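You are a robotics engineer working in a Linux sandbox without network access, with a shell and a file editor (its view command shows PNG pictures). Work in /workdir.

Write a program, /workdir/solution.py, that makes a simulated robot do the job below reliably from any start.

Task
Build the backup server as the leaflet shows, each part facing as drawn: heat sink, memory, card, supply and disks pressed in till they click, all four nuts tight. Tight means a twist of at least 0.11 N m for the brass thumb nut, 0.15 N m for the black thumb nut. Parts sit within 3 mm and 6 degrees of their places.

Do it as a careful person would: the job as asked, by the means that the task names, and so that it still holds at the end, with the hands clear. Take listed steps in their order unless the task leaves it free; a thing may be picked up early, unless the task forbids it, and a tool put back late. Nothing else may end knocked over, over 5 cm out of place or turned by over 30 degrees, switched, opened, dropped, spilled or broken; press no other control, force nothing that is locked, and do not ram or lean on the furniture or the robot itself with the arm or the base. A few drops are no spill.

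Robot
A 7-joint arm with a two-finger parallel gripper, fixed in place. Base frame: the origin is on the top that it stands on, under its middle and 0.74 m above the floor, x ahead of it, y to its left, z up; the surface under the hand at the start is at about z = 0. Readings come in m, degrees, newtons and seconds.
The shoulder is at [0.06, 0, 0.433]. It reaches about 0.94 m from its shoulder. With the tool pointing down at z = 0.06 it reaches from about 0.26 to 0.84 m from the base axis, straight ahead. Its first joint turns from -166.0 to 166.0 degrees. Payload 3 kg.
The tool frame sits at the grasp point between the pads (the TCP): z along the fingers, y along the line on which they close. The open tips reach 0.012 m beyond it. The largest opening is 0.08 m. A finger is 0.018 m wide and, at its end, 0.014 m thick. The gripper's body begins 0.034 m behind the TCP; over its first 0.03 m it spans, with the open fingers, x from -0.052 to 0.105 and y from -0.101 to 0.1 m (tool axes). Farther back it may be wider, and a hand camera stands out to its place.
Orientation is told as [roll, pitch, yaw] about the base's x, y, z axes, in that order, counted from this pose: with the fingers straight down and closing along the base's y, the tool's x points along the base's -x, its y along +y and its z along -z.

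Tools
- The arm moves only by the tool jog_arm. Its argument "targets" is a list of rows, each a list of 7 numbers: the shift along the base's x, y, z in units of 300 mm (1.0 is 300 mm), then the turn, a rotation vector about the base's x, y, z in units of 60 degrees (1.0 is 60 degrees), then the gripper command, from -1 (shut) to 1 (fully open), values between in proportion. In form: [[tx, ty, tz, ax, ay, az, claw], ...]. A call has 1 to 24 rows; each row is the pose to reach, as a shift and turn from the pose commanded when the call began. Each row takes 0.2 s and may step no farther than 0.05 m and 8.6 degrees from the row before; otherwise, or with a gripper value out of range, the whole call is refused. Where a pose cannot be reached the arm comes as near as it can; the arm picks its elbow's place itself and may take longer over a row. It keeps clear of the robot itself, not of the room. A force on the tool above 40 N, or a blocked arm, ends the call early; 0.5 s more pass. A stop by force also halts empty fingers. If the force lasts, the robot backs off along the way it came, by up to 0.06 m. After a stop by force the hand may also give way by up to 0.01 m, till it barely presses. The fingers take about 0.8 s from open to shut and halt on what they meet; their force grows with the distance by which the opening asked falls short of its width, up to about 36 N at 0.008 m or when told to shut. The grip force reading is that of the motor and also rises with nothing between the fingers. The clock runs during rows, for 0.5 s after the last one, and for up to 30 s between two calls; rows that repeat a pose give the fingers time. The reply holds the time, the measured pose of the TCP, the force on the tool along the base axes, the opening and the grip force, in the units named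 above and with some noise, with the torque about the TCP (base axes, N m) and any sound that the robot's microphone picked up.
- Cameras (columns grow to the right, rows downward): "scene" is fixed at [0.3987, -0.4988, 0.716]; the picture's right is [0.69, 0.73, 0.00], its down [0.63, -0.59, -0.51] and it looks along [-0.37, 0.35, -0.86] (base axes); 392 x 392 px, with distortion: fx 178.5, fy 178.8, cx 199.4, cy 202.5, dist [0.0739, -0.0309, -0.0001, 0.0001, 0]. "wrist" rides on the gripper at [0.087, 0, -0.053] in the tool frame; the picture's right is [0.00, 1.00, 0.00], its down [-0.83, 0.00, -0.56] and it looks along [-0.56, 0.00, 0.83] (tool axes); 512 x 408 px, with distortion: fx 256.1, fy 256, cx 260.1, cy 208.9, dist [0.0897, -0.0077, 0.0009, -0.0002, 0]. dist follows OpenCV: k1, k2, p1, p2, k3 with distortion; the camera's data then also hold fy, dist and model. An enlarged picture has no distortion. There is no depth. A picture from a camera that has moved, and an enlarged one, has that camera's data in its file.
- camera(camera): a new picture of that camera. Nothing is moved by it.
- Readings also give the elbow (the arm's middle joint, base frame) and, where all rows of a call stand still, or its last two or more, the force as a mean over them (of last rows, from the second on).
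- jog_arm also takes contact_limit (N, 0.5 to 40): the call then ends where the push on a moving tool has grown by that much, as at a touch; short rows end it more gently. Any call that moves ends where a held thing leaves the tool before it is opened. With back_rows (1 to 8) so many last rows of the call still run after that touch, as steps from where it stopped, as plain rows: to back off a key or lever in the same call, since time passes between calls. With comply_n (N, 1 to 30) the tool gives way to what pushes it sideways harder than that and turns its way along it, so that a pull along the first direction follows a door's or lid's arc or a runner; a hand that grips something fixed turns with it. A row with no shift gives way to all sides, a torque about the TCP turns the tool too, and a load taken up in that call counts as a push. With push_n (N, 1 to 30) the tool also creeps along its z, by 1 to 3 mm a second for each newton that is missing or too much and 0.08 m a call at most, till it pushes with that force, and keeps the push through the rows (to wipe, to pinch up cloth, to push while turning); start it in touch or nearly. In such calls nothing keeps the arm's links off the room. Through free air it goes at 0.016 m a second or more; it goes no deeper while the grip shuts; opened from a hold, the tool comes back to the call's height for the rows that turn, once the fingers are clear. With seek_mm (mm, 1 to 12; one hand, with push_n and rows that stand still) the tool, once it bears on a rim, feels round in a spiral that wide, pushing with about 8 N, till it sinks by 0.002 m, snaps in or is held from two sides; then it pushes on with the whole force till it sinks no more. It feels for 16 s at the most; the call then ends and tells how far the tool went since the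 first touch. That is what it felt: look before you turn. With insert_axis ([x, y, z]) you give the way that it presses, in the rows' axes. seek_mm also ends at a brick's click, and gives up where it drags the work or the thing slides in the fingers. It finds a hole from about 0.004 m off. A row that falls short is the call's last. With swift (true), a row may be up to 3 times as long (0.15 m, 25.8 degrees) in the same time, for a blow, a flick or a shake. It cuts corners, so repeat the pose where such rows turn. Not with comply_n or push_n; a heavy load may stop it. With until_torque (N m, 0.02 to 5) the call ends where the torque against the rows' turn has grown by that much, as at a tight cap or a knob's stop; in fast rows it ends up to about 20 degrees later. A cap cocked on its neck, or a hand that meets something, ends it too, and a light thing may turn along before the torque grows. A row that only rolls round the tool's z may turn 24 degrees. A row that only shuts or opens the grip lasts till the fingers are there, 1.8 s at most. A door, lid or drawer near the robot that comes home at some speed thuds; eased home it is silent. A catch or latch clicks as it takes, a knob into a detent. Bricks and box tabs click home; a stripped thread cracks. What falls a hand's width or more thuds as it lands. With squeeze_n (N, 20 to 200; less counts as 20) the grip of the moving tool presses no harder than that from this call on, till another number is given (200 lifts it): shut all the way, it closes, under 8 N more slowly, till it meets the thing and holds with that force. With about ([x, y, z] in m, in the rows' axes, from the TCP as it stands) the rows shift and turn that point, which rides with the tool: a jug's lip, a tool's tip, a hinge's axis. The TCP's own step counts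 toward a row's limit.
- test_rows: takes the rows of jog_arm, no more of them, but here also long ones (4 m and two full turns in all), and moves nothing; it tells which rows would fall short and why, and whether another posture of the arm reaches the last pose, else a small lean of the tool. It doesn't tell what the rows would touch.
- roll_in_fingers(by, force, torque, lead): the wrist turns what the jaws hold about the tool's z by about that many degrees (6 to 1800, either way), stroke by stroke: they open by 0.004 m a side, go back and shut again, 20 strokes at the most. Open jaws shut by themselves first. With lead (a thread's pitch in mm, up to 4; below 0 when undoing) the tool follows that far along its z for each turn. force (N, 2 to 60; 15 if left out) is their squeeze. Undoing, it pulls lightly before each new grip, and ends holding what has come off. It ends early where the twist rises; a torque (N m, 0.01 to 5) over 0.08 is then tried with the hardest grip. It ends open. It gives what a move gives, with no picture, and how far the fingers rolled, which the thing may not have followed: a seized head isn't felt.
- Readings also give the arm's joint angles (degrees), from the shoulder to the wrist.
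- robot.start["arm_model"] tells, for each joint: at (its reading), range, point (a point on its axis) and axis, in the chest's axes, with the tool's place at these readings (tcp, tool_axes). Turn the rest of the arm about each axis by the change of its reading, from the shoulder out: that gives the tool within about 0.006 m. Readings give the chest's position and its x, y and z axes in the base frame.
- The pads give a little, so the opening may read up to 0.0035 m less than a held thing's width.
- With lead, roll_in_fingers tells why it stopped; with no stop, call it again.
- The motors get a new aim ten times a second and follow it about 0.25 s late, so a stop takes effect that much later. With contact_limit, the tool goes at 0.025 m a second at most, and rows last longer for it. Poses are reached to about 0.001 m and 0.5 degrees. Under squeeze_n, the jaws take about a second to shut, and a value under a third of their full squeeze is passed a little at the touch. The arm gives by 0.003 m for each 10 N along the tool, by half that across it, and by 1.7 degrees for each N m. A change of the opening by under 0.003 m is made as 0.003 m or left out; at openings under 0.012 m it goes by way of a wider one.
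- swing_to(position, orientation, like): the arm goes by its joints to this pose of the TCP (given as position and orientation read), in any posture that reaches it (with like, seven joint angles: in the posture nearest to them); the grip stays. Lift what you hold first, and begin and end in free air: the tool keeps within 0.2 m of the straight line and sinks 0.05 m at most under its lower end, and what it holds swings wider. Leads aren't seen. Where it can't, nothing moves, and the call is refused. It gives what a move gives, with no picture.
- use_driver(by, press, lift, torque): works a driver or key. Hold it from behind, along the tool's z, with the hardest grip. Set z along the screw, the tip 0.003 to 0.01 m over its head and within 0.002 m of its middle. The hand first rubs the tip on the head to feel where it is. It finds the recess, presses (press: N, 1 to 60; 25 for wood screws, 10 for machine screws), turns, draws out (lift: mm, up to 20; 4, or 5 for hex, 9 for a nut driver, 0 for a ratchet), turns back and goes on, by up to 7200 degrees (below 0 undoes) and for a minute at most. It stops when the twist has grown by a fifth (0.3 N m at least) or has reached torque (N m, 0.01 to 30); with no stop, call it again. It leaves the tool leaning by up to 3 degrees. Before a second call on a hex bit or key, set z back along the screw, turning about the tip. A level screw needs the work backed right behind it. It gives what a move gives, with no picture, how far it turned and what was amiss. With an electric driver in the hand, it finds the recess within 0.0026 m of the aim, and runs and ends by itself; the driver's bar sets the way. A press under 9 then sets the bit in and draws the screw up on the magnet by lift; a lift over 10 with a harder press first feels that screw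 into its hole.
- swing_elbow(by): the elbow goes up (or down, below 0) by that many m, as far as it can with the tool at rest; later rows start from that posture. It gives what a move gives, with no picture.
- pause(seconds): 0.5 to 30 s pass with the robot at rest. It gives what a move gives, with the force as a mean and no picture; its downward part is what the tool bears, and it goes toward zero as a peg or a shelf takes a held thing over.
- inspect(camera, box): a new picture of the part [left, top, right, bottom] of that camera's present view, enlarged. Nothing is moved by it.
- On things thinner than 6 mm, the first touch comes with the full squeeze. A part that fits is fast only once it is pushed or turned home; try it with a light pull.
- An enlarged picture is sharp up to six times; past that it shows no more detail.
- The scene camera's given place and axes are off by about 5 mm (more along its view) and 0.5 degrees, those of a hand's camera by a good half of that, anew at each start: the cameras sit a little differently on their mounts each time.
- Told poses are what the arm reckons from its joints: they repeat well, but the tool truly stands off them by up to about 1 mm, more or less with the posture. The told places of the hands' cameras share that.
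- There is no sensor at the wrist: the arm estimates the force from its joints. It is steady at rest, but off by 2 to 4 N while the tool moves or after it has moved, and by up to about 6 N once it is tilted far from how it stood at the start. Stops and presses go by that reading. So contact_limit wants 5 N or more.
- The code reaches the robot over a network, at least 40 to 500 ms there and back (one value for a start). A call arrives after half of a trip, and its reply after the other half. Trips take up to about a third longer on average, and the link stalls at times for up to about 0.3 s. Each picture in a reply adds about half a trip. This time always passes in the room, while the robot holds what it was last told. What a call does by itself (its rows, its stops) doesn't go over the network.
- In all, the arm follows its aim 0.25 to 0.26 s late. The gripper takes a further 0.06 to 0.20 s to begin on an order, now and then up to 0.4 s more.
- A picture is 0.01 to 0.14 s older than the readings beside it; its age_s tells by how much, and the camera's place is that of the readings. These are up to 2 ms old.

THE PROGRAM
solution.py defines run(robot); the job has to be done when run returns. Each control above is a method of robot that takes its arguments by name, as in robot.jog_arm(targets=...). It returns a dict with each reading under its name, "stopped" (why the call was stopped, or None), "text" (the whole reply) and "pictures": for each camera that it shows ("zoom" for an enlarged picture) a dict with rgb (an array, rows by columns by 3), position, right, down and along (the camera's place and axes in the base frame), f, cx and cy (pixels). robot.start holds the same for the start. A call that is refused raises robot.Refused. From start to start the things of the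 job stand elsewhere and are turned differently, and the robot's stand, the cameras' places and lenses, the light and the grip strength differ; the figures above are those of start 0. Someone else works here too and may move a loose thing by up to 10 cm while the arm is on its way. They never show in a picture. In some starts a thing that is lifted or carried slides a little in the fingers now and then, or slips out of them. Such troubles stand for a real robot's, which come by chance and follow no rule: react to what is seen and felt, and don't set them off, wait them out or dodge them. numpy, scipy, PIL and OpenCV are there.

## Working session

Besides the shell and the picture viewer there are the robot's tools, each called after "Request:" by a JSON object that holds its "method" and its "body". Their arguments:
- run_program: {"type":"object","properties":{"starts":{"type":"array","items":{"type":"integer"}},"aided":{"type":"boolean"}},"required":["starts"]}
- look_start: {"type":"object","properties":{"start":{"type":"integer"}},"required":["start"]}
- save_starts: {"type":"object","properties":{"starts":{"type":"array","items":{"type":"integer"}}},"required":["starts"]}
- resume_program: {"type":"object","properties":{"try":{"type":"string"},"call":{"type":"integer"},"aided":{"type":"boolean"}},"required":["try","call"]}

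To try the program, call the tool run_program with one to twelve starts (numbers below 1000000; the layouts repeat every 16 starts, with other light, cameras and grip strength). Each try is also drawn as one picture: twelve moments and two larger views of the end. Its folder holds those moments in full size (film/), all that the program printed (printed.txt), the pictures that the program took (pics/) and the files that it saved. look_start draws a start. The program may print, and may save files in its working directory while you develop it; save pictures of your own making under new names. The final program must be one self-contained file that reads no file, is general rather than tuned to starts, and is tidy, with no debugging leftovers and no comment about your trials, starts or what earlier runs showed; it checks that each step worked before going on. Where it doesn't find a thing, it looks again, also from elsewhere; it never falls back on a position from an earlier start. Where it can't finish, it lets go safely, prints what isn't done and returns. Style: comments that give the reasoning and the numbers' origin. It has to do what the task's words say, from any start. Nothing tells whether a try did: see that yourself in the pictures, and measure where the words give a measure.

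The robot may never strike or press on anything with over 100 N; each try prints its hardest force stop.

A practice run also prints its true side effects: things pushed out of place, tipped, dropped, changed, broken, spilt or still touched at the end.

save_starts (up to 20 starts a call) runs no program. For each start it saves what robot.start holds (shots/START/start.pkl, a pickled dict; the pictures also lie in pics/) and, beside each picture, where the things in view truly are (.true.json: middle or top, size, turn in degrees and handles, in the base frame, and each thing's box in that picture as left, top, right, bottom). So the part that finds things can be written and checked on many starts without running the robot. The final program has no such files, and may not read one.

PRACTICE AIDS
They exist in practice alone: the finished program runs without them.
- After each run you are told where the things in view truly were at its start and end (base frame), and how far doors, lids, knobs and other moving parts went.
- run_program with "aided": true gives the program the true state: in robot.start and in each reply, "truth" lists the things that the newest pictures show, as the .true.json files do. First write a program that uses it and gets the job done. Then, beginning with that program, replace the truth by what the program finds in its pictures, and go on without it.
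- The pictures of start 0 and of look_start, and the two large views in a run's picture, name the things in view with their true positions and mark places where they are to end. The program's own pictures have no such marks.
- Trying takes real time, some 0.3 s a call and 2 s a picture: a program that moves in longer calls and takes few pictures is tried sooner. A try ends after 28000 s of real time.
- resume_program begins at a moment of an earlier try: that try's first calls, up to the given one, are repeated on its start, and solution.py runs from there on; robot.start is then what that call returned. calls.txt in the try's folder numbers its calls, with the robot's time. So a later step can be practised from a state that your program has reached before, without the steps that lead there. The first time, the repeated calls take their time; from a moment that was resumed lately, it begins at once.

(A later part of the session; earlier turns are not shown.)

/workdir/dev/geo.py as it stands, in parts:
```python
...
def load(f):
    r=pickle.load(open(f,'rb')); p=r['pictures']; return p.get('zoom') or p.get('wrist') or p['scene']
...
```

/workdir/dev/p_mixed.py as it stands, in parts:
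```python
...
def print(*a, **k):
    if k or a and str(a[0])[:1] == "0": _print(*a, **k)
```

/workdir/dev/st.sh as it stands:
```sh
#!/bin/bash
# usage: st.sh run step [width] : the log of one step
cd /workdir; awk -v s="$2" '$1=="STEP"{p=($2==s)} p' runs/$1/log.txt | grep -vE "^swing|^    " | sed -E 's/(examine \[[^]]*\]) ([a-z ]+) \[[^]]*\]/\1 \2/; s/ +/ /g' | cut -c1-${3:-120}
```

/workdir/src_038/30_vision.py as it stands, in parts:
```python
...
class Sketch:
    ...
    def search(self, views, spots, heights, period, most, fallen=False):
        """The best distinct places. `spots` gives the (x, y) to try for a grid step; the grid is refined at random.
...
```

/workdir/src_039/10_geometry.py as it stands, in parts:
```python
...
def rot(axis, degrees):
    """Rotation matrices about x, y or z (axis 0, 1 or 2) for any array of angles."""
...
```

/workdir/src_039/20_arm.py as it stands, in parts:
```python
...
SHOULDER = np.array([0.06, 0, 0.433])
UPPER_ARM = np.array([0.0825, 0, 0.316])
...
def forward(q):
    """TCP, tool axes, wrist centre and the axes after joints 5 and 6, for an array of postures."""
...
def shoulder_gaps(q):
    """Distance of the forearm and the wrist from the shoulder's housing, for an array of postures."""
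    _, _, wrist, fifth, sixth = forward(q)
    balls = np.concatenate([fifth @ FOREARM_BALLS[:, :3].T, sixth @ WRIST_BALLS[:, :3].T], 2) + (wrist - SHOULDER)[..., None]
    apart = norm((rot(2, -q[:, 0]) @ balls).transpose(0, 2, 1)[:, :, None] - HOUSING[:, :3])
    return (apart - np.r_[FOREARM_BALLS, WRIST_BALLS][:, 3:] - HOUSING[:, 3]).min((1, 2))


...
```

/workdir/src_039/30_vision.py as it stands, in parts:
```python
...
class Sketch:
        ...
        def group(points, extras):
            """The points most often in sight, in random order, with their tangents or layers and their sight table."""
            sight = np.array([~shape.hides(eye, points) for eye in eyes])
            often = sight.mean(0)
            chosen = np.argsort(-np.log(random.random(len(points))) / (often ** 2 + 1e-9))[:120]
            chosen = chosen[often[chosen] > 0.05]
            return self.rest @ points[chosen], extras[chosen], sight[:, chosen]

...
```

```bash
cd /workdir; dev/st.sh 039_start25 1 130 | head -70;  awk '$1>=195 && $1<=225' runs/039_start25/trace.txt | cut -c1-210
```

```text
STEP 1 brass thumb nut False 28
choose brass thumb nut 1.14 cost 1.92 width 17.50 lean 40 yaw -13 4416
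 examine ['v046'] brass thumb nut [154.07 229.53 8.4 ] 1 0.00
pick brass thumb nut off plan [0.27 1.29 0.19] [ 0.01 0.01 -0. ]
choose brass thumb nut 1.25 cost 1.92 width 17.50 lean 40 yaw -13 4416
choose brass thumb nut 1.18 cost 2.14 width 17.50 lean 40 yaw -13 4416
 examine ['v047'] brass thumb nut [154.1 229.55 8.65] 0 0.00
pick brass thumb nut off plan [0.04 0.03 0.25] [ 0. 0. -0.]
 gripped 17.00 [ 0.05 -0.09 -0.59]
TROUBLE 222 found no clear way to [0.182 0.077 0.067]
TROUBLE 286 found no clear way to [0.182 0.077 0.067]
 check heat sink 0.75 [158. 293. 24.]
 check card 0.58 [244. 194. 31.]
 check memory module 0.51 [359. 195. 23.]
 check memory module 0.58 [309. 194. 23.]
 check processor 0.64 [158. 364. 19.]
 check brass thumb nut 0.59 [ 51. 320. 9.]
 hunch v048 brass thumb nut 0.75 [154. 230. 19.] -1 1
 examine ['v056', 'v057'] brass thumb nut [153.82 229.03 8.19] -1 0.00
 closer v056 2 0.71 0.71 [154. 229. 19.] 0 0
 examine ['v056', 'v057'] brass thumb nut [153.84 229. 8.23] -50 0.00
 closer v056 2 0.70 0.70 [154. 229. 19.] -49 0
 examine ['v056', 'v057'] brass thumb nut [153.83 229.02 8.2 ] -1 0.00
 closer v056 2 0.71 0.71 [154. 229. 19.] -1 0
choose brass thumb nut -0.64 cost 1.92 width 17.50 lean 40 yaw -13 4416
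 examine ['v056', 'v057', 'v058'] brass thumb nut [153.83 228.66 8.48] 1 1.30
pick brass thumb nut off plan [0.1 0.16 0.22] [-1.24 0.22 0. ]
choose brass thumb nut -0.69 cost 2.14 width 17.50 lean 40 yaw -13 4416
 examine ['v056', 'v057', 'v059'] brass thumb nut [154.09 228.81 8.58] 2 0.70
pick brass thumb nut off plan [-0.08 -0.22 0.19] [ 0.86 -0.77 0.02]
 gripped 16.90 [0.81 0.3 0.01]
TROUBLE 639 found no clear way to [0.182 0.078 0.068]
 check heat sink 0.73 [158. 293. 24.]
 check card 0.55 [244. 194. 31.]
 check memory module 0.54 [359. 195. 23.]
 check memory module 0.53 [309. 194. 23.]
 check processor 0.64 [158. 364. 19.]
 check brass thumb nut 0.50 [ 51. 320. 9.]
 hunch v060 brass thumb nut 0.72 [154. 229. 19.] 0 0
 examine ['v068', 'v069'] brass thumb nut [153.2 228.45 7.82] 1 0.00
 closer v068 2 0.68 0.68 [153. 228. 19.] 0 0
 examine ['v068', 'v069'] brass thumb nut [152.9 228.52 41.76] 178 178.80
 closer v068 2 0.37 0.31 [153. 228. 31.] 179 179
 examine ['v068', 'v069'] brass thumb nut [153.18 228.45 7.8 ] 1 0.00
 closer v068 2 0.68 0.68 [153. 228. 19.] 0 0
choose brass thumb nut -0.77 cost 1.92 width 17.50 lean 40 yaw -13 4416
 examine ['v068', 'v069', 'v070'] brass thumb nut [153.34 228.37 7.75] 1 0.50
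pick brass thumb nut off plan [-0.05 0.01 -0.01] [-0.24 -0.49 -0. ]
 gripped 16.60 [0.48 0.15 0.32]
 load v071 0.70 [-0.33 -0.39 1.42] [-0.43 1.61 -0.07]
 depth -0.07 1.73
 base v072 0.60 0.60 [-0.4 0.43 0. ] [-0.07 -0.07 -0.13]
 lowered [ 0.04 -0.28 10.37] [ 0. -0.2 -1.7]
 felt [-0.01 -0.43 5.08] [1.36 5. 4.34] .0003, -0.0001] chest position: [0.0, -0.0001, 0.433] chest axes: [[1.0, 0.0, 0.0], [0.0, 
 seated v073 0.69 [ 0.03 -0.61 0.03] [-0.02 -0.07 -0.3 ]
turning 2.18 cost 2.01 lean -32 yaw -178 room 16
 base v074 0.69 0.69 [-0.38 -0.51 -0.1 ] [0.09 0.01 0.17]
 nut v075 0.70 [0.89 0.48 4.79]
 base v076 0.67 0.67 [ 0.03 -0.26 -0.05] [0.07 0. 0.06]
 nut v077 0.72 [0.7 0.54 3.5 ]
 base v078 0.69 0.69 [ 0.06 -0.14 0.19] [ 0.05 0.01 -0.02]
 nut v079 0.71 [0.97 0.48 2.47]
 base v080 0.65 0.65 [ 0.96 0.03 -0.41] [-0.01 -0.01 -0.14]
 nut v081 0.71 [0.95 0.38 1.23]
 base v082 0.68 0.68 [ 1.31 -0.17 0.4 ] [-0.01 0.02 -0.19]
 nut v083 0.73 [0.99 0.43 0.08]
 base v084 0.66 0.66 [-0.02 -0.23 -0.14] [-0.04 -0.01 -0.04]
 nut v085 0.72 [ 1.08 0.39 -0.07]
 base v086 0.67 0.67 [ 0.26 -0.19 -0.1 ] [0.01 0.01 0.01]
 nut v087 0.70 [ 0.93 0.36 -0.03]
195 test_rows would fall short: row 1, 2 (row 1: the arm would meet the robot's body; short by 0.04 m and 0.0 degrees; another posture of the arm reaches the last pose)
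196 test_rows would fall short: row 1, 2 (row 1: the arm would meet the robot's body; short by 0.07 m and 0.0 degrees; another posture of the arm reaches the last pose)
197 test_rows would fall short: row 1 (row 1: the arm would meet the robot's body; short by 0.04 m and 0.0 degrees; another posture of the arm reaches the last pose)
198 test_rows would fall short: row 1 (row 1: the arm would meet the robot's body; short by 0.06 m and 0.0 degrees; another posture of the arm reaches the last pose)
199 test_rows would fall short: row 1, 2 (row 1: the arm would meet the robot's body; short by 0.06 m and 0.0 degrees; another posture of the arm reaches the last pose)
200 test_rows would fall short: row 1 (row 1: the arm would meet the robot's body; short by 0.04 m and 0.0 degrees; another posture of the arm reaches the last pose)
201 test_rows would fall short: row 1, 2 (row 1: the arm would meet the robot's body; short by 0.11 m and 0.0 degrees; another posture of the arm reaches the last pose)
202 test_rows would fall short: row 1 (row 1: the arm would meet the robot's body; short by 0.06 m and 0.0 degrees; another posture of the arm reaches the last pose)
203 test_rows would fall short: row 1, 2 (row 1: the arm would meet the robot's body; short by 0.09 m and 0.0 degrees; another posture of the arm reaches the last pose)
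204 test_rows would fall short: row 1, 2 (row 1: the arm would meet the robot's body; short by 0.08 m and 0.0 degrees; another posture of the arm reaches the last pose)
205 test_rows would fall short: row 1 (row 1: the arm would meet the robot's body; short by 0.08 m and 0.0 degrees; another posture of the arm reaches the last pose)
206 jog_arm 6 {} t 240.0 [160.7 229.   70.3] [-0.1, 40.0, 0.4] F [-1.8, -0.3, -3.6] T [-0.14, 0.07, -0.1] w 0.017 34.4 q [ 48  28   6 155  53  36  -1] | out of reach, approached as far as the arm can: row 1 (ro
207 test_rows would fall short: row 1 (row 1: the arm would meet the robot's body; short by 0.04 m and 0.0 degrees; another posture of the arm reaches the last pose)
208 test_rows would fall short: row 1 (row 1: the arm would meet the robot's body; short by 0.04 m and 0.0 degrees; another posture of the arm reaches the last pose)
209 test_rows would fall short: row 1, 2 (row 1: the arm would meet the robot's body; short by 0.09 m and 0.0 degrees; another posture of the arm reaches the last pose)
210 test_rows would fall short: row 1 (row 1: the arm would meet the robot's body; short by 0.04 m and 0.0 degrees; another posture of the arm reaches the last pose)
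211 test_rows would fall short: row 1, 2 (row 1: the arm would meet the robot's body; short by 0.04 m and 0.0 degrees; another posture of the arm reaches the last pose)
212 test_rows would fall short: row 1, 2 (row 1: the arm would meet the robot's body; short by 0.07 m and 0.0 degrees; another posture of the arm reaches the last pose)
213 test_rows would fall short: row 1 (row 1: the arm would meet the robot's body; short by 0.04 m and 0.0 degrees; another posture of the arm reaches the last pose)
214 test_rows would fall short: row 1 (row 1: the arm would meet the robot's body; short by 0.06 m and 0.0 degrees; another posture of the arm reaches the last pose)
215 test_rows would fall short: row 1, 2 (row 1: the arm would meet the robot's body; short by 0.06 m and 0.0 degrees; another posture of the arm reaches the last pose)
216 test_rows would fall short: row 1 (row 1: the arm would meet the robot's body; short by 0.04 m and 0.0 degrees; another posture of the arm reaches the last pose)
217 test_rows would fall short: row 1, 2 (row 1: the arm would meet the robot's body; short by 0.11 m and 0.0 degrees; another posture of the arm reaches the last pose)
218 test_rows would fall short: row 1 (row 1: the arm would meet the robot's body; short by 0.06 m and 0.0 degrees; another posture of the arm reaches the last pose)
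219 test_rows would fall short: row 1, 2 (row 1: the arm would meet the robot's body; short by 0.09 m and 0.0 degrees; another posture of the arm reaches the last pose)
220 test_rows would fall short: row 1, 2 (row 1: the arm would meet the robot's body; short by 0.08 m and 0.0 degrees; another posture of the arm reaches the last pose)
221 test_rows would fall short: row 1 (row 1: the arm would meet the robot's body; short by 0.08 m and 0.0 degrees; another posture of the arm reaches the last pose)
222 jog_arm 6 {} t 244.3 [160.7 229.   70.3] [-0.1, 40.0, 0.4] F [-1.9, -0.1, -3.5] T [-0.15, 0.06, -0.09] w 0.017 34.2 q [ 48  28   6 155  53  36  -1] | out of reach, approached as far as the arm can: row 1 (r
223 test_rows would fall short: row 1 (row 1: the arm would meet the robot's body; short by 0.04 m and 0.0 degrees; another posture of the arm reaches the last pose)
224 test_rows would fall short: row 1 (row 1: the arm would meet the robot's body; short by 0.04 m and 0.0 degrees; another posture of the arm reaches the last pose)
225 test_rows would fall short: row 1, 2 (row 1: the arm would meet the robot's body; short by 0.09 m and 0.0 degrees; another posture of the arm reaches the last pose)
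```

```bash
cd /workdir; grep -a -n -E "^STEP|^TROUBLE" runs/039_start25/log.txt | sed -n '1,200p' | cut -c1-60 | awk '{printf "%s | ", $0} END {print ""}'; awk '$1>=1712 && $1<=1726' runs/039_start25/trace.txt | cut -c1-330; echo; awk '$1>=2586 && $1<=2594' runs/039_start25/trace.txt | cut -c1-330;  echo; awk '$1>=3652 && $1<=3660' runs/039_start25/trace.txt | cut -c1-330
```

```text
45:STEP 0 mainboard False 13 | 62:STEP 1 brass thumb nut False 28 | 76:TROUBLE 222 found no clear way to [0.182 0.077 0.067] | 80:TROUBLE 286 found no clear way to [0.182 0.077 0.067] | 119:TROUBLE 639 found no clear way to [0.182 0.078 0.068] | 293:STEP 2 brass thumb nut False 10 | 364:STEP 3 processor False 28 | 382:STEP 4 heat sink False 27 | 409:TROUBLE 1532 the heat sink has slid in the fingers | 450:TROUBLE 1715 the part slipped out of the fingers | 451:TROUBLE 1719 the arm stopped on its way: stopped in row  | 452:TROUBLE 1722 the arm stopped on its way: stopped in row  | 497:STEP 5 memory module False 14 | 517:STEP 6 memory module False 32 | 539:STEP 7 card False 8 | 559:STEP 8 power supply False 25 | 577:STEP 9 fan False 14 | 598:TROUBLE 2033 the part slipped out of the fingers | 644:STEP 10 fan False 27 | 663:STEP 11 blue disk False 22 | 679:STEP 12 orange disk False 26 | 694:STEP 13 blue disk False 31 | 714:STEP 14 blue disk False 13 | 726:TROUBLE 2381 the part slipped out of the fingers | 798:TROUBLE 2592 the arm stopped on its way: out of reach | 823:TROUBLE 2655 the blue disk has slid in the fingers | 857:STEP 15 orange disk False 13 | 862:TROUBLE 2846 found no clear way to [ 0.341 -0.379  0.152 | 867:TROUBLE 2929 found no clear way to [ 0.341 -0.379  0.154 | 872:TROUBLE 3012 found no clear way to [ 0.333 -0.397  0.171 | 877:TROUBLE 3095 found no clear way to [ 0.356 -0.397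  0.17  | 882:TROUBLE 3178 found no clear way to [ 0.333 -0.397  0.171 | 887:TROUBLE 3261 found no clear way to [ 0.356 -0.397  0.17  | 892:TROUBLE 3344 found no clear way to [ 0.377 -0.397  0.159 | 910:STEP 16 blue disk True 20 | 919:TROUBLE 3471 forced drop | 942:TROUBLE 3658 the arm stopped on its way: the arm was blo | 995:STEP 17 clamp bar False 6 | 1009:STEP 18 black thumb nut False 32 | 1060:STEP 19 black thumb nut False 7 | 
1712 swing_to 0 {} t 1958.9 [281.5 207.4 150.5] [-6.1, -20.2, 124.2] F [-1.6, 0.4, -6.7] T [0.22, -0.21, -0.17] w 0.0456 33.4 q [ 18  22  -5 159 -92 -23 -18] | 
1713 swing_to 0 {} t 1960.5 [300.6 268.1 169.2] [-1.8, -24.8, 93.6] F [-0.2, 0.8, -4.5] T [0.02, -0.11, -0.2] w 0.0456 33.7 q [ 17  19   6 163 -62 -24  -9] | 
1714 swing_to 0 {} t 1962.1 [311.7 294.7 182. ] [5.8, -25.4, 61.9] F [1.0, -0.8, -5.0] T [0.19, 0.08, -0.21] w 0.0456 33.6 q [ 17  16  17 166 -32 -24   1] | 
1715 swing_to 0 {} t 1963.4 [313.5 296.3 185.9] [8.8, -24.4, 49.4] F [-1.3, -0.1, -1.9] T [0.24, -0.11, -0.12] w 0.0 26.5 q [ 15  15  23 168 -20 -24   5] | heard: thud / stopped: the held thing left the tool; the commanded pose is now the measured one
1716 jog_arm 2 {} t 1964.5 [313.6 296.1 185.7] [8.8, -24.4, 49.4] F [-1.2, 0.0, -2.0] T [0.24, -0.1, -0.12] w 0.0 26.8 q [ 15  15  23 168 -20 -24   5] | mean force: [-1.28, 0.14, -2.16] / roll: [180.0, -250.0]
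1717 jog_arm 2 {} t 1965.5 [313.7 296.1 185.8] [8.8, -24.4, 49.4] F [-1.1, 0.0, -2.1] T [0.24, -0.1, -0.12] w 0.0 25.9 q [ 15  15  23 168 -20 -24   5] | mean force: [-1.26, 0.15, -2.17] / roll: [180.0, -250.0]
1718 test_rows every row is in reach
1719 jog_arm 12 {} t 1967.8 [313.5 297.3 224.2] [8.4, -24.4, 49.2] F [-0.5, 2.8, -0.2] T [-0.14, 0.05, -0.03] w 0.0 26.5 q [-25   8  61 169 -27 -16  12] | roll: [200.0, -240.0] / stops so far: 1 / stopped in row 3: the arm was blocked (arm near the robot's body); the commanded pose is now the measured one
1720 jog_arm 2 {} t 1968.9 [313.4 297.4 224.1] [8.5, -24.4, 49.2] F [-0.6, 2.7, -0.3] T [-0.13, 0.04, -0.03] w 0.0 26.3 q [-25   8  61 169 -27 -16  12] | mean force: [-0.47, 2.8, -0.24] / roll: [200.0, -240.0] / stops so far: 1
1721 test_rows every row is in reach
1722 jog_arm 11 {} t 1970.3 [313.5 297.5 224.2] [8.5, -24.4, 49.3] F [-1.2, 1.7, -1.0] T [0.06, 0.07, -0.13] w 0.0 26.2 q [-25   8  61 169 -28 -16  12] | roll: [200.0, -240.0] / stops so far: 2 / stopped in row 1: the arm was blocked (arm near the robot's body); the commanded pose is now the measured one
1723 jog_arm 2 {} t 1971.4 [313.4 297.4 224.1] [8.5, -24.4, 49.2] F [-1.0, 1.7, -1.1] T [0.07, 0.08, -0.12] w 0.0 27.2 q [-25   8  61 169 -27 -16  12] | mean force: [-1.21, 1.68, -0.98] / roll: [200.0, -240.0] / stops so far: 2
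1724 test_rows every row is in reach
1725 jog_arm 11 {} t 1974.8 [308.  293.1 239. ] [-0.2, 22.1, 43.5] F [-1.3, 1.6, -2.4] T [-0.08, -0.06, -0.05] w 0.0 26.7 q [-30  19  77 143 -20  57  21] | mean force: [-1.41, 1.41, -2.65] / roll: [110.0, -260.0] / stops so far: 2
1726 test_rows every row is in reach

2586 jog_arm 2 {} t 3205.1 [ 277.1 -142.3  162.2] [0.3, -9.4, -178.5] F [8.4, -0.7, 1.0] T [0.0, 0.02, 0.08] w 0.07 34.1 q [   9   26  -45  145 -150  -26  -64] | roll: [200.0, -160.0] / stops so far: 3, the hardest at 51 N
2587 jog_arm 17 {'contact_limit': 7} t 3206.5 [ 275.9 -141.6  155.8] [0.1, -9.4, -178.3] F [1.7, -1.1, -2.8] T [0.15, -0.07, -0.04] w 0.07 33.5 q [   7   27  -44  146 -150  -25  -65] | roll: [210.0, -160.0] / stops so far: 3, the hardest at 51 N / stopped in row 4: the force on the tool changed by as much as was asked; the comma
2588 jog_arm 4 {'push_n': 9, 'seek_mm': 4, 'insert_axis': [0, 0, -1]} t 3223.8 [ 284.6 -145.8  150.5] [0.4, -9.4, -177.6] F [-3.4, 1.6, 11.3] T [-0.45, 0.06, -0.05] w 0.07 34.2 q [   7   28  -43  144 -148  -26  -66] | mean force: [-2.1, -0.75, 4.28] / roll: [210.0, -160.0] / the tool went since the first touch: [0.0086, -0.0038,
2589 jog_arm 5 {} t 3225.5 [ 285.  -145.5  165.1] [0.6, -9.6, -177.7] F [-0.7, 0.4, -4.4] T [-0.02, 0.04, -0.25] w 0.07 33.5 q [  11   27  -46  144 -151  -27  -63] | roll: [200.0, -160.0] / stops so far: 3, the hardest at 51 N
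2590 v229
2591 v230
2592 jog_arm 5 {} t 3234.3 [ 282.2 -143.7  161.8] [0.5, -17.3, -178.8] F [0.0, 0.8, -2.6] T [0.01, 0.0, 0.06] w 0.07 33.5 q [   6   31  -37  138 -163  -33  -45] | out of reach, approached as far as the arm can: row 2 (row 2: joint 5, 6 at its end (1 is at the shoulder); short by 0.001 m and 4.0 degrees) / roll: [160.0, -160.0] /
2593 test_rows would fall short: row 1, 2 (row 1: joint 5, 6 at its end (1 is at the shoulder); short by 0.026 m and 0.0 degrees; another posture of the arm reaches the last pose)
2594 test_rows would fall short: row 1, 2 (row 1: joint 5, 6 at its end (1 is at the shoulder); short by 0.046 m and 0.0 degrees; another posture of the arm reaches the last pose)

3652 swing_to 0 {} t 3854.2 [-49.  217.9 253.5] [-7.5, 12.5, -51.1] F [-0.7, 0.0, -1.9] T [0.03, -0.07, -0.03] w 0.0 26.8 q [  87   -9    7  162 -144  -25  -69] | stops so far: 3, the hardest at 51 N
3653 swing_to 0 {} t 3855.8 [-115.7  270.3  271.1] [-18.1, 15.4, -85.1] F [1.2, 0.0, -2.2] T [0.26, 0.24, 0.02] w 0.0 27.0 q [  78   -9   20  162 -115  -22  -60] | stops so far: 3, the hardest at 51 N
3654 swing_to 0 {} t 3857.3 [-153.8  330.6  292. ] [-29.4, 10.2, -119.0] F [0.2, -0.2, -3.7] T [0.14, 0.08, -0.04] w 0.0 26.2 q [ 71  -8  31 162 -83 -20 -53] | stops so far: 3, the hardest at 51 N
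3655 swing_to 0 {} t 3858.9 [-161.2  387.   310.1] [-35.3, -1.4, -150.4] F [1.0, -1.7, -1.6] T [0.35, 0.17, -0.13] w 0.0 26.2 q [ 68  -8  39 162 -50 -17 -48] | stops so far: 3, the hardest at 51 N
3656 swing_to 0 {} t 3860.5 [-143.8  427.8  317.5] [-33.6, -16.1, 178.8] F [-2.0, -0.4, -3.6] T [0.21, -0.12, -0.31] w 0.0 26.6 q [ 59  -8  52 161 -21 -15 -39] | stops so far: 3, the hardest at 51 N
3657 swing_to 0 {} t 3862.0 [-141.9  430.4  317.3] [-33.0, -17.1, 176.1] F [-1.4, -1.3, -3.9] T [0.39, 0.07, -0.23] w 0.0 26.4 q [ 58  -8  54 161 -18 -14 -38] | the forearm leant on something, up to 11 N / stops so far: 3, the hardest at 51 N
3658 swing_to 0 {} t 3862.9 [-142.   430.4  317.4] [-33.1, -17.0, 176.2] F [-0.4, -1.2, -4.4] T [0.39, 0.19, -0.02] w 0.0 26.4 q [ 58  -8  54 161 -18 -14 -38] | stops so far: 4, the hardest at 51 N / stopped: the arm was blocked (forearm on the robot's body); the commanded pose is now the measured one
3659 jog_arm 2 {} t 3864.0 [-142.   430.4  317.4] [-33.0, -17.0, 176.2] F [-0.7, -1.1, -4.3] T [0.38, 0.16, -0.04] w 0.0 26.5 q [ 58  -8  54 161 -18 -14 -38] | mean force: [-0.55, -1.09, -4.46] / roll: [0.0, -160.0] / stops so far: 4, the hardest at 51 N
3660 test_rows every row is in reach
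```

```bash
cd /workdir; dev/st.sh 039_start25 15 130 | grep -v check | head -50;  awk '$1>=2760 && $1<=2790' runs/039_start25/trace.txt | cut -c1-220
```

```text
STEP 15 orange disk False 13
choose orange disk 5.15 cost 0.20 width 69.70 lean 0 yaw -178 26
TROUBLE 2846 found no clear way to [ 0.341 -0.379 0.152]
choose orange disk 5.11 cost 0.42 width 69.70 lean 0 yaw 2 33
TROUBLE 2929 found no clear way to [ 0.341 -0.379 0.154]
choose orange disk 5.05 cost 0.93 width 29.40 lean -8 yaw 2 35
TROUBLE 3012 found no clear way to [ 0.333 -0.397 0.171]
choose orange disk 4.87 cost 1.07 width 29.40 lean 16 yaw 2 51
TROUBLE 3095 found no clear way to [ 0.356 -0.397 0.17 ]
choose orange disk 4.86 cost 0.93 width 29.40 lean 8 yaw -178 49
TROUBLE 3178 found no clear way to [ 0.333 -0.397 0.171]
choose orange disk 4.69 cost 1.07 width 29.40 lean -16 yaw -178 100
TROUBLE 3261 found no clear way to [ 0.356 -0.397 0.17 ]
choose orange disk 4.44 cost 1.47 width 29.40 lean 40 yaw 2 202
TROUBLE 3344 found no clear way to [ 0.377 -0.397 0.159]
choose orange disk 4.35 cost 1.40 width 69.70 lean -24 yaw -178 241
 examine ['v250'] orange disk [ 340.14 -380.11 7.96] -89 0.00
pick orange disk off plan [-0.38 -1.31 -0.04] [-0. 0.04 0.76]
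 gripped 70.10 [-0.03 0.06 -0.64]
 load v251 0.73 [-0.28 -0.26 -0.24] [-0.06 0.1 0.56]
 depth 0.09 0.43
 base v252 0.61 0.61 [-0.68 -0.28 -0.06] [-0.09 0.1 -0.03]
 lowered [-0.05 -0.19 0.79] [-2.2 1. -0.4]
 pushed 12 [-0.02 -0.19 0.59] [-3.95 1.97 10.13] 
 pushed 20 [-0.42 0. -0.01] [-5.67 2.56 17. ] heard: snap
 seated v253 0.72 [0. 0.01 0.88] [-0.24 1.01 -0. ]
2760 jog_arm 2 {} t 3437.0 [ 278.7 -142.4  103.5] [0.2, -0.1, 1.6] F [0.0, 0.6, -2.0] T [-0.01, -0.02, -0.03] w 0.0748 0.1 q [ -47   23   -4  157 -114   -2   62] | mean force: [0.07, 0.51, -1.99] / roll: [70.0, -330.0] /
2761 jog_arm 5 {} t 3438.6 [ 279.  -142.8  119.1] [0.2, -0.2, 1.6] F [0.9, 0.6, -2.4] T [-0.02, 0.16, -0.12] w 0.0748 0.0 q [ -34   19  -17  161 -101   -6   49] | roll: [70.0, -330.0] / stops so far: 3, the hardest at 51
2762 jog_arm 3 {} t 3440.2 [ 279.4 -143.7  149.1] [0.3, -0.1, 1.6] F [0.9, 2.5, -2.3] T [-0.2, 0.15, -0.12] w 0.0748 0.1 q [-61   6  12 174 -54   1   3] | roll: [110.0, -100.0] / stops so far: 3, the hardest at 51 N
2763 v249
2764 test_rows would fall short: row 1, 2 (row 1: joint 4 at its end (1 is at the shoulder); short by 0.019 m and 0.0 degrees; another posture of the arm reaches the last pose)
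2765 test_rows would fall short: row 1, 2 (row 1: joint 4 at its end (1 is at the shoulder); short by 0.039 m and 0.0 degrees; another posture of the arm reaches the last pose)
2766 test_rows would fall short: row 1, 2 (row 1: joint 4 at its end (1 is at the shoulder); short by 0.019 m and 0.0 degrees; another posture of the arm reaches the last pose)
2767 test_rows would fall short: row 1, 2 (row 1: joint 4 at its end (1 is at the shoulder); short by 0.019 m and 0.0 degrees; another posture of the arm reaches the last pose)
2768 test_rows would fall short: row 1, 2 (row 1: joint 4 at its end (1 is at the shoulder); short by 0.019 m and 0.0 degrees; another posture of the arm reaches the last pose)
2769 test_rows would fall short: row 1, 2 (row 1: joint 4 at its end (1 is at the shoulder); short by 0.029 m and 0.0 degrees; another posture of the arm reaches the last pose)
2770 test_rows would fall short: row 1, 2 (row 1: joint 4 at its end (1 is at the shoulder); short by 0.029 m and 0.0 degrees; another posture of the arm reaches the last pose)
2771 test_rows would fall short: row 1, 2 (row 1: joint 4 at its end (1 is at the shoulder); short by 0.059 m and 0.0 degrees; another posture of the arm reaches the last pose)
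2772 test_rows would fall short: row 1, 2 (row 1: joint 4 at its end (1 is at the shoulder); short by 0.039 m and 0.0 degrees; another posture of the arm reaches the last pose)
2773 test_rows would fall short: row 1, 2 (row 1: joint 4 at its end (1 is at the shoulder); short by 0.019 m and 0.0 degrees; another posture of the arm reaches the last pose)
2774 test_rows would fall short: row 1, 2 (row 1: joint 4 at its end (1 is at the shoulder); short by 0.039 m and 0.0 degrees; another posture of the arm reaches the last pose)
2775 test_rows would fall short: row 1, 2 (row 1: joint 4 at its end (1 is at the shoulder); short by 0.039 m and 0.0 degrees; another posture of the arm reaches the last pose)
2776 test_rows would fall short: row 1, 2 (row 1: joint 4 at its end (1 is at the shoulder); short by 0.019 m and 0.0 degrees; another posture of the arm reaches the last pose)
2777 test_rows would fall short: row 1, 2 (row 1: joint 4 at its end (1 is at the shoulder); short by 0.019 m and 0.0 degrees; another posture of the arm reaches the last pose)
2778 test_rows would fall short: row 1, 2 (row 1: joint 4 at its end (1 is at the shoulder); short by 0.019 m and 0.0 degrees; another posture of the arm reaches the last pose)
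2779 jog_arm 6 {} t 3444.5 [ 279.3 -143.9  151.1] [0.2, -0.1, 1.6] F [0.9, 2.3, -1.7] T [-0.2, 0.22, -0.09] w 0.0748 0.1 q [-69   6  20 174 -54   2   3] | out of reach, approached as far as the arm can: row 1 (row 1: joi
2780 jog_arm 2 {} t 3446.2 [ 279.4 -143.8  151. ] [0.2, -0.1, 1.6] F [1.1, 2.4, -1.8] T [-0.21, 0.23, -0.08] w 0.0788 0.0 q [-69   6  20 174 -54   2   3] | mean force: [0.97, 2.23, -1.67] / roll: [110.0, -30.0] / stops s
2781 test_rows would fall short: row 1, 2 (row 1: joint 4 at its end (1 is at the shoulder); short by 0.02 m and 0.0 degrees; another posture of the arm reaches the last pose)
2782 test_rows would fall short: row 1, 2 (row 1: joint 4 at its end (1 is at the shoulder); short by 0.04 m and 0.0 degrees; another posture of the arm reaches the last pose)
2783 test_rows would fall short: row 1, 2 (row 1: joint 4 at its end (1 is at the shoulder); short by 0.02 m and 0.0 degrees; another posture of the arm reaches the last pose)
2784 test_rows would fall short: row 1, 2 (row 1: joint 4 at its end (1 is at the shoulder); short by 0.02 m and 0.0 degrees; another posture of the arm reaches the last pose)
2785 test_rows would fall short: row 1, 2 (row 1: joint 4 at its end (1 is at the shoulder); short by 0.02 m and 0.0 degrees; another posture of the arm reaches the last pose)
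2786 test_rows would fall short: row 1, 2 (row 1: joint 4 at its end (1 is at the shoulder); short by 0.03 m and 0.0 degrees; another posture of the arm reaches the last pose)
2787 test_rows would fall short: row 1, 2 (row 1: joint 4 at its end (1 is at the shoulder); short by 0.03 m and 0.0 degrees; another posture of the arm reaches the last pose)
2788 test_rows would fall short: row 1, 2 (row 1: joint 4 at its end (1 is at the shoulder); short by 0.06 m and 0.0 degrees; another posture of the arm reaches the last pose)
2789 test_rows would fall short: row 1, 2 (row 1: joint 4 at its end (1 is at the shoulder); short by 0.04 m and 0.0 degrees; another posture of the arm reaches the last pose)
2790 test_rows would fall short: row 1, 2 (row 1: joint 4 at its end (1 is at the shoulder); short by 0.02 m and 0.0 degrees; another posture of the arm reaches the last pose)
```

```bash
cd /workdir; export OPENBLAS_NUM_THREADS=1; cat > /tmp/blk.py <<'E'
exec(open('/workdir/dev/lib.py').read())
import re
for f in sorted(glob.glob('/workdir/runs/03[4689]*/trace.txt')):
    for l in open(f,errors='ignore'):
        if re.search(r'leant|blocked',l):
            m=re.search(r'q \[([^\]]*)\]',l)
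            if not m: continue
            q=np.array(list(map(float,m.group(1).split())))
            print(f.split('/')[-2],l.split()[0],l.split()[1],q.astype(int),'gap %.0f'%(shoulder_gaps(q[None])[0]*1000),re.findall(r'(the \w+ leant[^/]*|blocked \([^)]*\))',l))
E
python3 /tmp/blk.py; tail -c 700 runs/039_start25/printed.txt; grep -a -h -o "the hardest at [0-9]* N" runs/039*/trace.txt | sort | uniq -c; grep -a -h "passed its limit" runs/039*/trace.txt | cut -c1-170
```

```text
038_start14 1213 swing_to [  14  -18   94  154  -84  -14 -118] gap 55 ['the forearm leant on something, up to 23 N\n']
038_start14 1220 swing_to [ 12 -18  92 155 -98 -16 -87] gap 50 ['the forearm leant on something, up to 28 N\n']
038_start3 1198 jog_arm [  10   10  -65  166 -136  -14   81] gap 25 ["blocked (arm near the robot's body)"]
038_start3 1202 jog_arm [  14   11  -68  166 -138  -14   84] gap 27 ["blocked (arm near the robot's body)"]
038_start5 334 jog_arm [ -47   58   16   83  -38   92 -194] gap 358 ['the forearm leant on something, up to 4 N ']
038_start5 336 jog_arm [ -46   59   16   80  -38   95 -195] gap 363 ['the forearm leant on something, up to 4 N\n']
038_start5 337 jog_arm [ -44   60   16   74  -37   99 -197] gap 374 ['the forearm leant on something, up to 5 N\n']
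038_start5 339 jog_arm [ -45   51   17   78  -35  104 -199] gap 367 ['the forearm leant on something, up to 5 N\n']
039_start25 1719 jog_arm [-25   8  61 169 -27 -16  12] gap 33 ["blocked (arm near the robot's body)"]
039_start25 1722 jog_arm [-25   8  61 169 -28 -16  12] gap 32 ["blocked (arm near the robot's body)"]
039_start25 3657 swing_to [ 58  -8  54 161 -18 -14 -38] gap 91 ['the forearm leant on something, up to 11 N ']
039_start25 3658 swing_to [ 58  -8  54 161 -18 -14 -38] gap 91 ["blocked (forearm on the robot's body)"]
0+69 1+1078 2+450 3+50 4+406 5+46 6+47 7+49 8+51 9+308 10+75 11+60 12+42 13+66 14+548 15+220 16-590 17+49 18+335 19+262
   1527 the hardest at 40 N
      8 the hardest at 45 N
    311 the hardest at 46 N
     27 the hardest at 50 N
    724 the hardest at 51 N
    319 the hardest at 52 N
    127 the hardest at 54 N
    466 the hardest at 57 N
836 jog_arm 2 {} t 1418.4 [444.9 173.2  27.8] [3.0, 23.6, -161.2] F [1.1, -1.7, 0.3] T [0.07, 0.05, -0.05] w 0.0336 0.2 q [ -33   55   40  137 -140   36  -71] | mean forc
1033 jog_arm 6 {'push_n': 28, 'insert_axis': [0, 0, -1]} t 1765.9 [276.  136.9  60. ] [-0.2, 0.5, 177.9] F [0.4, -1.4, 4.5] T [-0.04, 0.25, 0.03] w 0.0133 43.7 q [   5   
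1734 jog_arm 3 {} t 2528.5 [264.7 -87.4 167.8] [-0.5, 0.2, 178.8] F [1.4, 0.1, -0.9] T [0.1, 0.33, 0.21] w 0.0699 33.9 q [-62  13  51 160 140 -15  28] | roll: [120.0, -28
1747 jog_arm 2 {} t 2541.9 [265.3 -85.2 159.8] [0.0, 0.9, 178.8] F [1.7, -1.5, 3.6] T [0.23, 0.21, 0.15] w 0.0705 33.5 q [-55  13  47 162 132 -12  40] | roll: [110.0, -28
2306 jog_arm 2 {} t 3276.0 [ 160.5 -385.    32.5] [0.7, -19.8, -29.9] F [0.0, 0.5, 2.6] T [0.0, 0.11, 0.08] w 0.0 0.1 q [ -74   39    2  135  121   15 -163] | mean force:
2259 jog_arm 6 {'push_n': 12, 'insert_axis': [0, 0, -1]} t 2778.1 [ 202.7 -172.6  120.7] [0.1, -0.2, 1.6] F [-0.5, -4.5, -19.1] T [-0.62, 0.26, 0.24] w 0.03 33.8 q [ -35 
984 jog_arm 6 {'push_n': 20, 'insert_axis': [0, 0, -1]} t 1822.0 [ 344.7 -102.5  121.8] [0.3, 0.1, 5.1] F [0.4, -0.5, -9.9] T [0.19, -0.16, -0.09] w 0.03 41.2 q [-102  -6
441 jog_arm 2 {} t 774.2 [236.  463.1  26.8] [-0.7, -16.3, -179.8] F [-1.3, 0.9, 0.4] T [-0.09, -0.04, -0.05] w 0.0319 32.1 q [  42   47   20  125   -3   18 -120] | mean 
1549 jog_arm 13 {'until_torque': 0.31} t 3110.3 [187.5 -70.2 148.8] [0.5, 43.5, -83.0] F [-1.6, -2.4, 7.3] T [-0.3, -0.37, -0.17] w 0.0 24.6 q [ 45  45 -74 169  71  81 -2
648 jog_arm 6 {'push_n': 28, 'insert_axis': [0, 0, -1]} t 1141.2 [271.9 200.9  59.5] [0.7, 1.5, 177.4] F [-1.2, -0.6, 2.9] T [-0.19, -0.24, 0.01] w 0.0132 43.2 q [   0   
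689 jog_arm 6 {'push_n': 20, 'insert_axis': [0, 0, -1]} t 1194.4 [395.3 144.   41.1] [0.0, 0.2, 87.1] F [1.4, 1.5, -12.5] T [-0.66, -0.95, 0.56] w 0.044 42.1 q [ 19  38  
```

```bash
cd /workdir; export OPENBLAS_NUM_THREADS=1; cat > /tmp/blk2.py <<'E'
exec(open('/workdir/dev/lib.py').read())
for q in ([14,-18,94,154,-84,-14,-118],[12,-18,92,155,-98,-16,-87],[58,-8,54,161,-18,-14,-38],[-47,58,16,83,-38,92,-194],[-45,51,17,78,-35,104,-199],[-25,8,61,169,-27,-16,12],[10,10,-65,166,-136,-14,81]):
    q=np.array(q,float); tcp,R,w,f5,f6=forward(q); up=rot(2,q[0])@rot(1,q[1])@rot(2,q[2]); el=SHOULDER+up@UPPER_ARM
    print(q,'tcp',(tcp*1000).round(),'wrist',(w*1000).round(),'elbow',(el*1000).round(),'bulge',((w+f5@[0,.085,0])*1000).round())
E
python3 /tmp/blk2.py; awk '$1>=1210 && $1<=1221' runs/038_start14/trace.txt | cut -c1-200;  awk '$1>=332 && $1<=340' runs/038_start5/trace.txt | cut -c1-200; python3 -c "
import cv2
a=cv2.imread('/workdir/start0/pics/000_scene.png'); cv2.imwrite('/tmp/m.png',cv2.resize(a,None,fx=2.2,fy=2.2,interpolation=cv2.INTER_CUBIC))"; ls runs/039_start25/film
```

```text
[  14.  -18.   94.  154.  -84.  -14. -118.] tcp [-145.  367.  242.] wrist [-41. 309. 433.] elbow [-60.  55. 732.] bulge [-15. 237. 396.]
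[ 12. -18.  92. 155. -98. -16. -87.] tcp [-110.  343.  230.] wrist [-18. 310. 432.] elbow [-55.  60. 733.] bulge [ 22. 241. 403.]
[ 58.  -8.  54. 161. -18. -14. -38.] tcp [-144.  432.  320.] wrist [-46. 266. 436.] elbow [  6.  39. 753.] bulge [-111.  214.  417.]
[ -47.   58.   16.   83.  -38.   92. -194.] tcp [ 454. -381.  105.] wrist [ 566. -360.  299.] elbow [ 288. -211.  533.] bulge [ 580. -277.  282.]
[ -45.   51.   17.   78.  -35.  104. -199.] tcp [ 483. -383.  215.] wrist [ 601. -358.  405.] elbow [ 286. -192.  571.] bulge [ 619. -278.  383.]
[-25.   8.  61. 169. -27. -16.  12.] tcp [315. 295. 223.] wrist [245. 142. 372.] elbow [166.  30. 740.] bulge [169. 181. 377.]
[  10.   10.  -65.  166. -136.  -14.   81.] tcp [ 212. -121.  172.] wrist [ 199. -211.  378.] elbow [161. -58. 738.] bulge [ 114. -199.  378.]
1210 swing_to 0 {} t 1753.1 [-155.8  346.3  246.1] [16.7, 17.8, -25.1] F [0.3, -1.1, 0.9] T [0.05, 0.09, 0.05] w 0.0 20.7 q [  17  -16   92  152  -98  -15 -119] | 
1211 swing_to 0 {} t 1754.5 [-149.1  358.3  242.3] [15.5, 19.5, -34.5] F [0.6, -2.0, 1.9] T [0.02, 0.09, 0.07] w 0.0 20.7 q [  14  -16   94  153  -91  -13 -116] | 
1212 swing_to 0 {} t 1755.8 [-145.8  361.7  240.8] [15.1, 20.0, -37.2] F [0.4, -2.4, 1.7] T [0.12, 0.11, -0.08] w 0.0 21.4 q [  14  -16   94  154  -87  -13 -118] | 
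1213 swing_to 0 {} t 1756.8 [-142.6  366.4  239.3] [14.8, 20.6, -40.8] F [0.5, -2.3, 1.6] T [0.23, 0.06, 0.07] w 0.0 20.8 q [  14  -18   94  154  -84  -14 -118] | the forearm leant on something, up to
1214 test_rows would fall short: row 7, 8, 9, 10 (row 7: the arm would meet the robot's body; short by 0.013 m and 7.0 degrees; another posture of the arm reaches the last pose)
1215 test_rows would fall short: row 4, 5, 6, 7, 8, 9, 10 (row 4: joint 3, 6 at its end (1 is at the shoulder); short by 0.025 m and 24.0 degrees; another posture of the arm reaches the last pose)
1216 test_rows would fall short: row 7, 8, 9, 10 (row 7: the arm would meet the robot's body; short by 0.014 m and 7.0 degrees; another posture of the arm reaches the last pose)
1217 test_rows would fall short: row 3, 4, 5, 6, 7, 8, 9, 10 (row 3: the arm would meet the robot's body; short by 0.033 m and 30.0 degrees; another posture of the arm reaches the last pose)
1218 test_rows would fall short: row 8, 9, 10 (row 8: the arm would meet the robot's body; short by 0.015 m and 6.0 degrees; another posture of the arm reaches the last pose)
1219 test_rows would fall short: row 4, 5, 6, 7, 9, 10 (row 4: joint 3, 6 at its end (1 is at the shoulder); short by 0.029 m and 30.0 degrees; another posture of the arm reaches the last pose)
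1220 swing_to 0 {} t 1760.5 [-112.1  346.8  232. ] [5.6, 21.1, -63.5] F [0.2, -0.4, 1.9] T [-0.02, 0.21, -0.04] w 0.0 21.1 q [ 12 -18  92 155 -98 -16 -87] | the forearm leant on something, up to 28 N
1221 swing_to 0 {} t 1762.1 [-77.2 323.9 226.2] [-1.2, 18.0, -85.8] F [0.2, -1.5, 0.8] T [0.08, 0.12, -0.17] w 0.0 21.1 q [  12  -19   88  156 -108  -18  -60] | 
332 jog_arm 2 {} t 502.5 [ 450.2 -379.7  129.1] [0.1, -52.9, 179.2] F [0.9, 0.3, -2.3] T [-0.03, 0.14, 0.03] w 0.0698 37.3 q [ -48   55   17   85  -38   94 -195] | roll: [360.0, -20.0]
333 jog_arm 2 {} t 503.6 [ 450.  -380.4  128.9] [0.1, -52.9, 179.2] F [1.5, 1.9, -1.5] T [-0.09, 0.18, 0.07] w 0.0698 37.2 q [ -48   55   17   85  -38   93 -195] | roll: [360.0, -20.0]
334 jog_arm 18 {'contact_limit': 7} t 507.8 [ 450.1 -380.8  101.4] [-0.1, -53.0, 179.4] F [0.3, 0.8, 0.8] T [-0.06, 0.24, -0.11] w 0.0698 37.0 q [ -47   58   16   83  -38   92 -194] | roll: [360.0, -2
335 jog_arm 2 {} t 509.1 [ 450.1 -380.8  101.4] [0.0, -53.0, 179.4] F [1.0, 0.2, 0.4] T [-0.08, 0.17, -0.07] w 0.0758 0.0 q [ -47   58   16   83  -38   92 -194] | mean force: [0.96, 0.26, 0.43] / roll
336 jog_arm 6 {} t 511.1 [ 466.1 -381.1  113.1] [-0.1, -53.0, 179.4] F [1.4, -0.2, -2.3] T [-0.01, 0.3, -0.04] w 0.0758 0.0 q [ -46   59   16   80  -38   95 -195] | roll: [360.0, -20.0] / the forearm 
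337 jog_arm 3 {} t 512.4 [ 490.  -381.5  131.8] [-0.1, -52.9, 179.4] F [-1.1, 0.7, -0.7] T [-0.1, 0.02, -0.03] w 0.0758 0.0 q [ -44   60   16   74  -37   99 -197] | roll: [360.0, -10.0] / the forearm 
338 test_rows every row is in reach
339 jog_arm 7 {} t 514.9 [ 489.9 -381.6  221.4] [-0.1, -53.0, 179.4] F [2.1, 0.4, -3.2] T [-0.03, 0.5, -0.07] w 0.0758 0.0 q [ -45   51   17   78  -35  104 -199] | mean force: [1.67, 0.32, -3.14] / ro
340 jog_arm 2 {} t 516.5 [ 490.  -381.5  221.3] [-0.1, -53.0, 179.4] F [2.1, 0.3, -3.0] T [-0.02, 0.49, -0.08] w 0.0787 0.0 q [ -45   51   17   78  -35  104 -199] | mean force: [2.04, 0.29, -3.13] / r
00_0s.png
01_76s.png
02_236s.png
03_468s.png
04_801s.png
05_1223s.png
06_1676s.png
07_2537s.png
08_2963s.png
09_3467s.png
10_4263s.png
11_4919s.png
```

View /workdir/runs/039_start25/film.png

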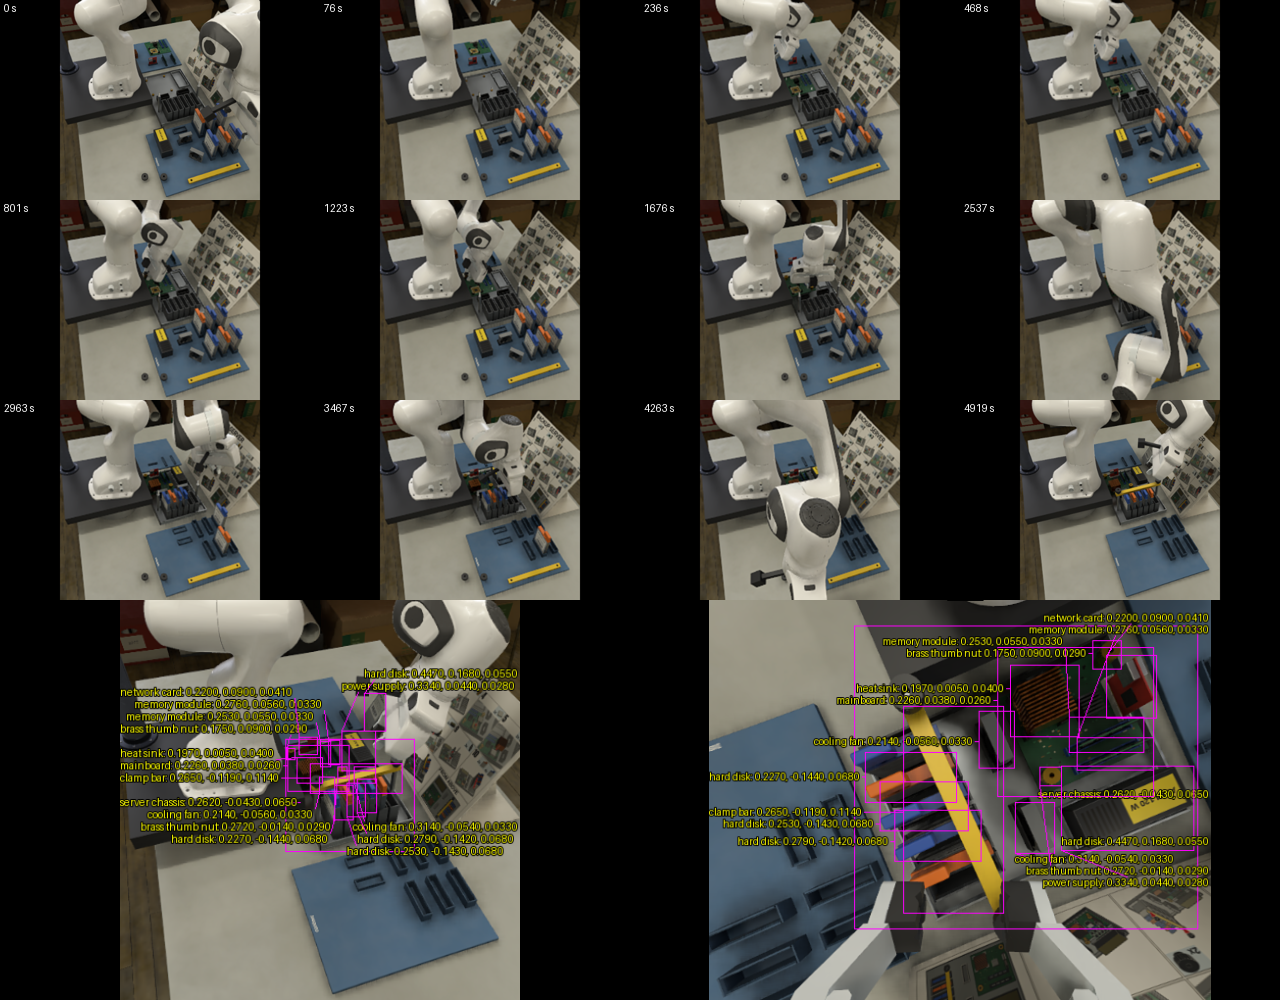

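```bash
cd /workdir; python3 -c "
import cv2,numpy as np
a=[cv2.imread('/workdir/runs/039_start25/film/'+f) for f in ('01_76s.png','08_2963s.png')]
print(a[0].shape)
a=[(255*(cv2.resize(i,(760,760),interpolation=cv2.INTER_CUBIC)/255.).clip(0,1)**0.6).astype(np.uint8) for i in a]
cv2.imwrite('/tmp/m.png',np.hstack(a))"; python3 - <<'E'
import pickle
s=pickle.load(open('/workdir/shots/9/start.pkl','rb'))
print([k for k in s]); p=s['pictures']['scene']; print({k:v for k,v in p.items() if k!='rgb'})
E
```

```text
(400, 640, 3)
['stopped', 'text', 'time_s', 'position', 'orientation', 'ft_force', 'wrist_torque', 'width', 'grasp_force', 'joint angles', 'elbow', 'chest position', 'chest axes', 'pictures', 'arm_model']
{'position': array([-0.197 , -0.6419,  0.8561]), 'right': array([ 0.7261, -0.6876,  0.    ]), 'down': array([-0.5375, -0.5675, -0.6237]), 'along': array([ 0.4289,  0.4529, -0.7817]), 'f': 469.2, 'cx': 199.4, 'cy': 202.5, 'fy': 470.0, 'dist': array([ 0.0739, -0.0309, -0.0001,  0.0001,  0.    ]), 'model': 'radial', 'age_s': 0.132}
```

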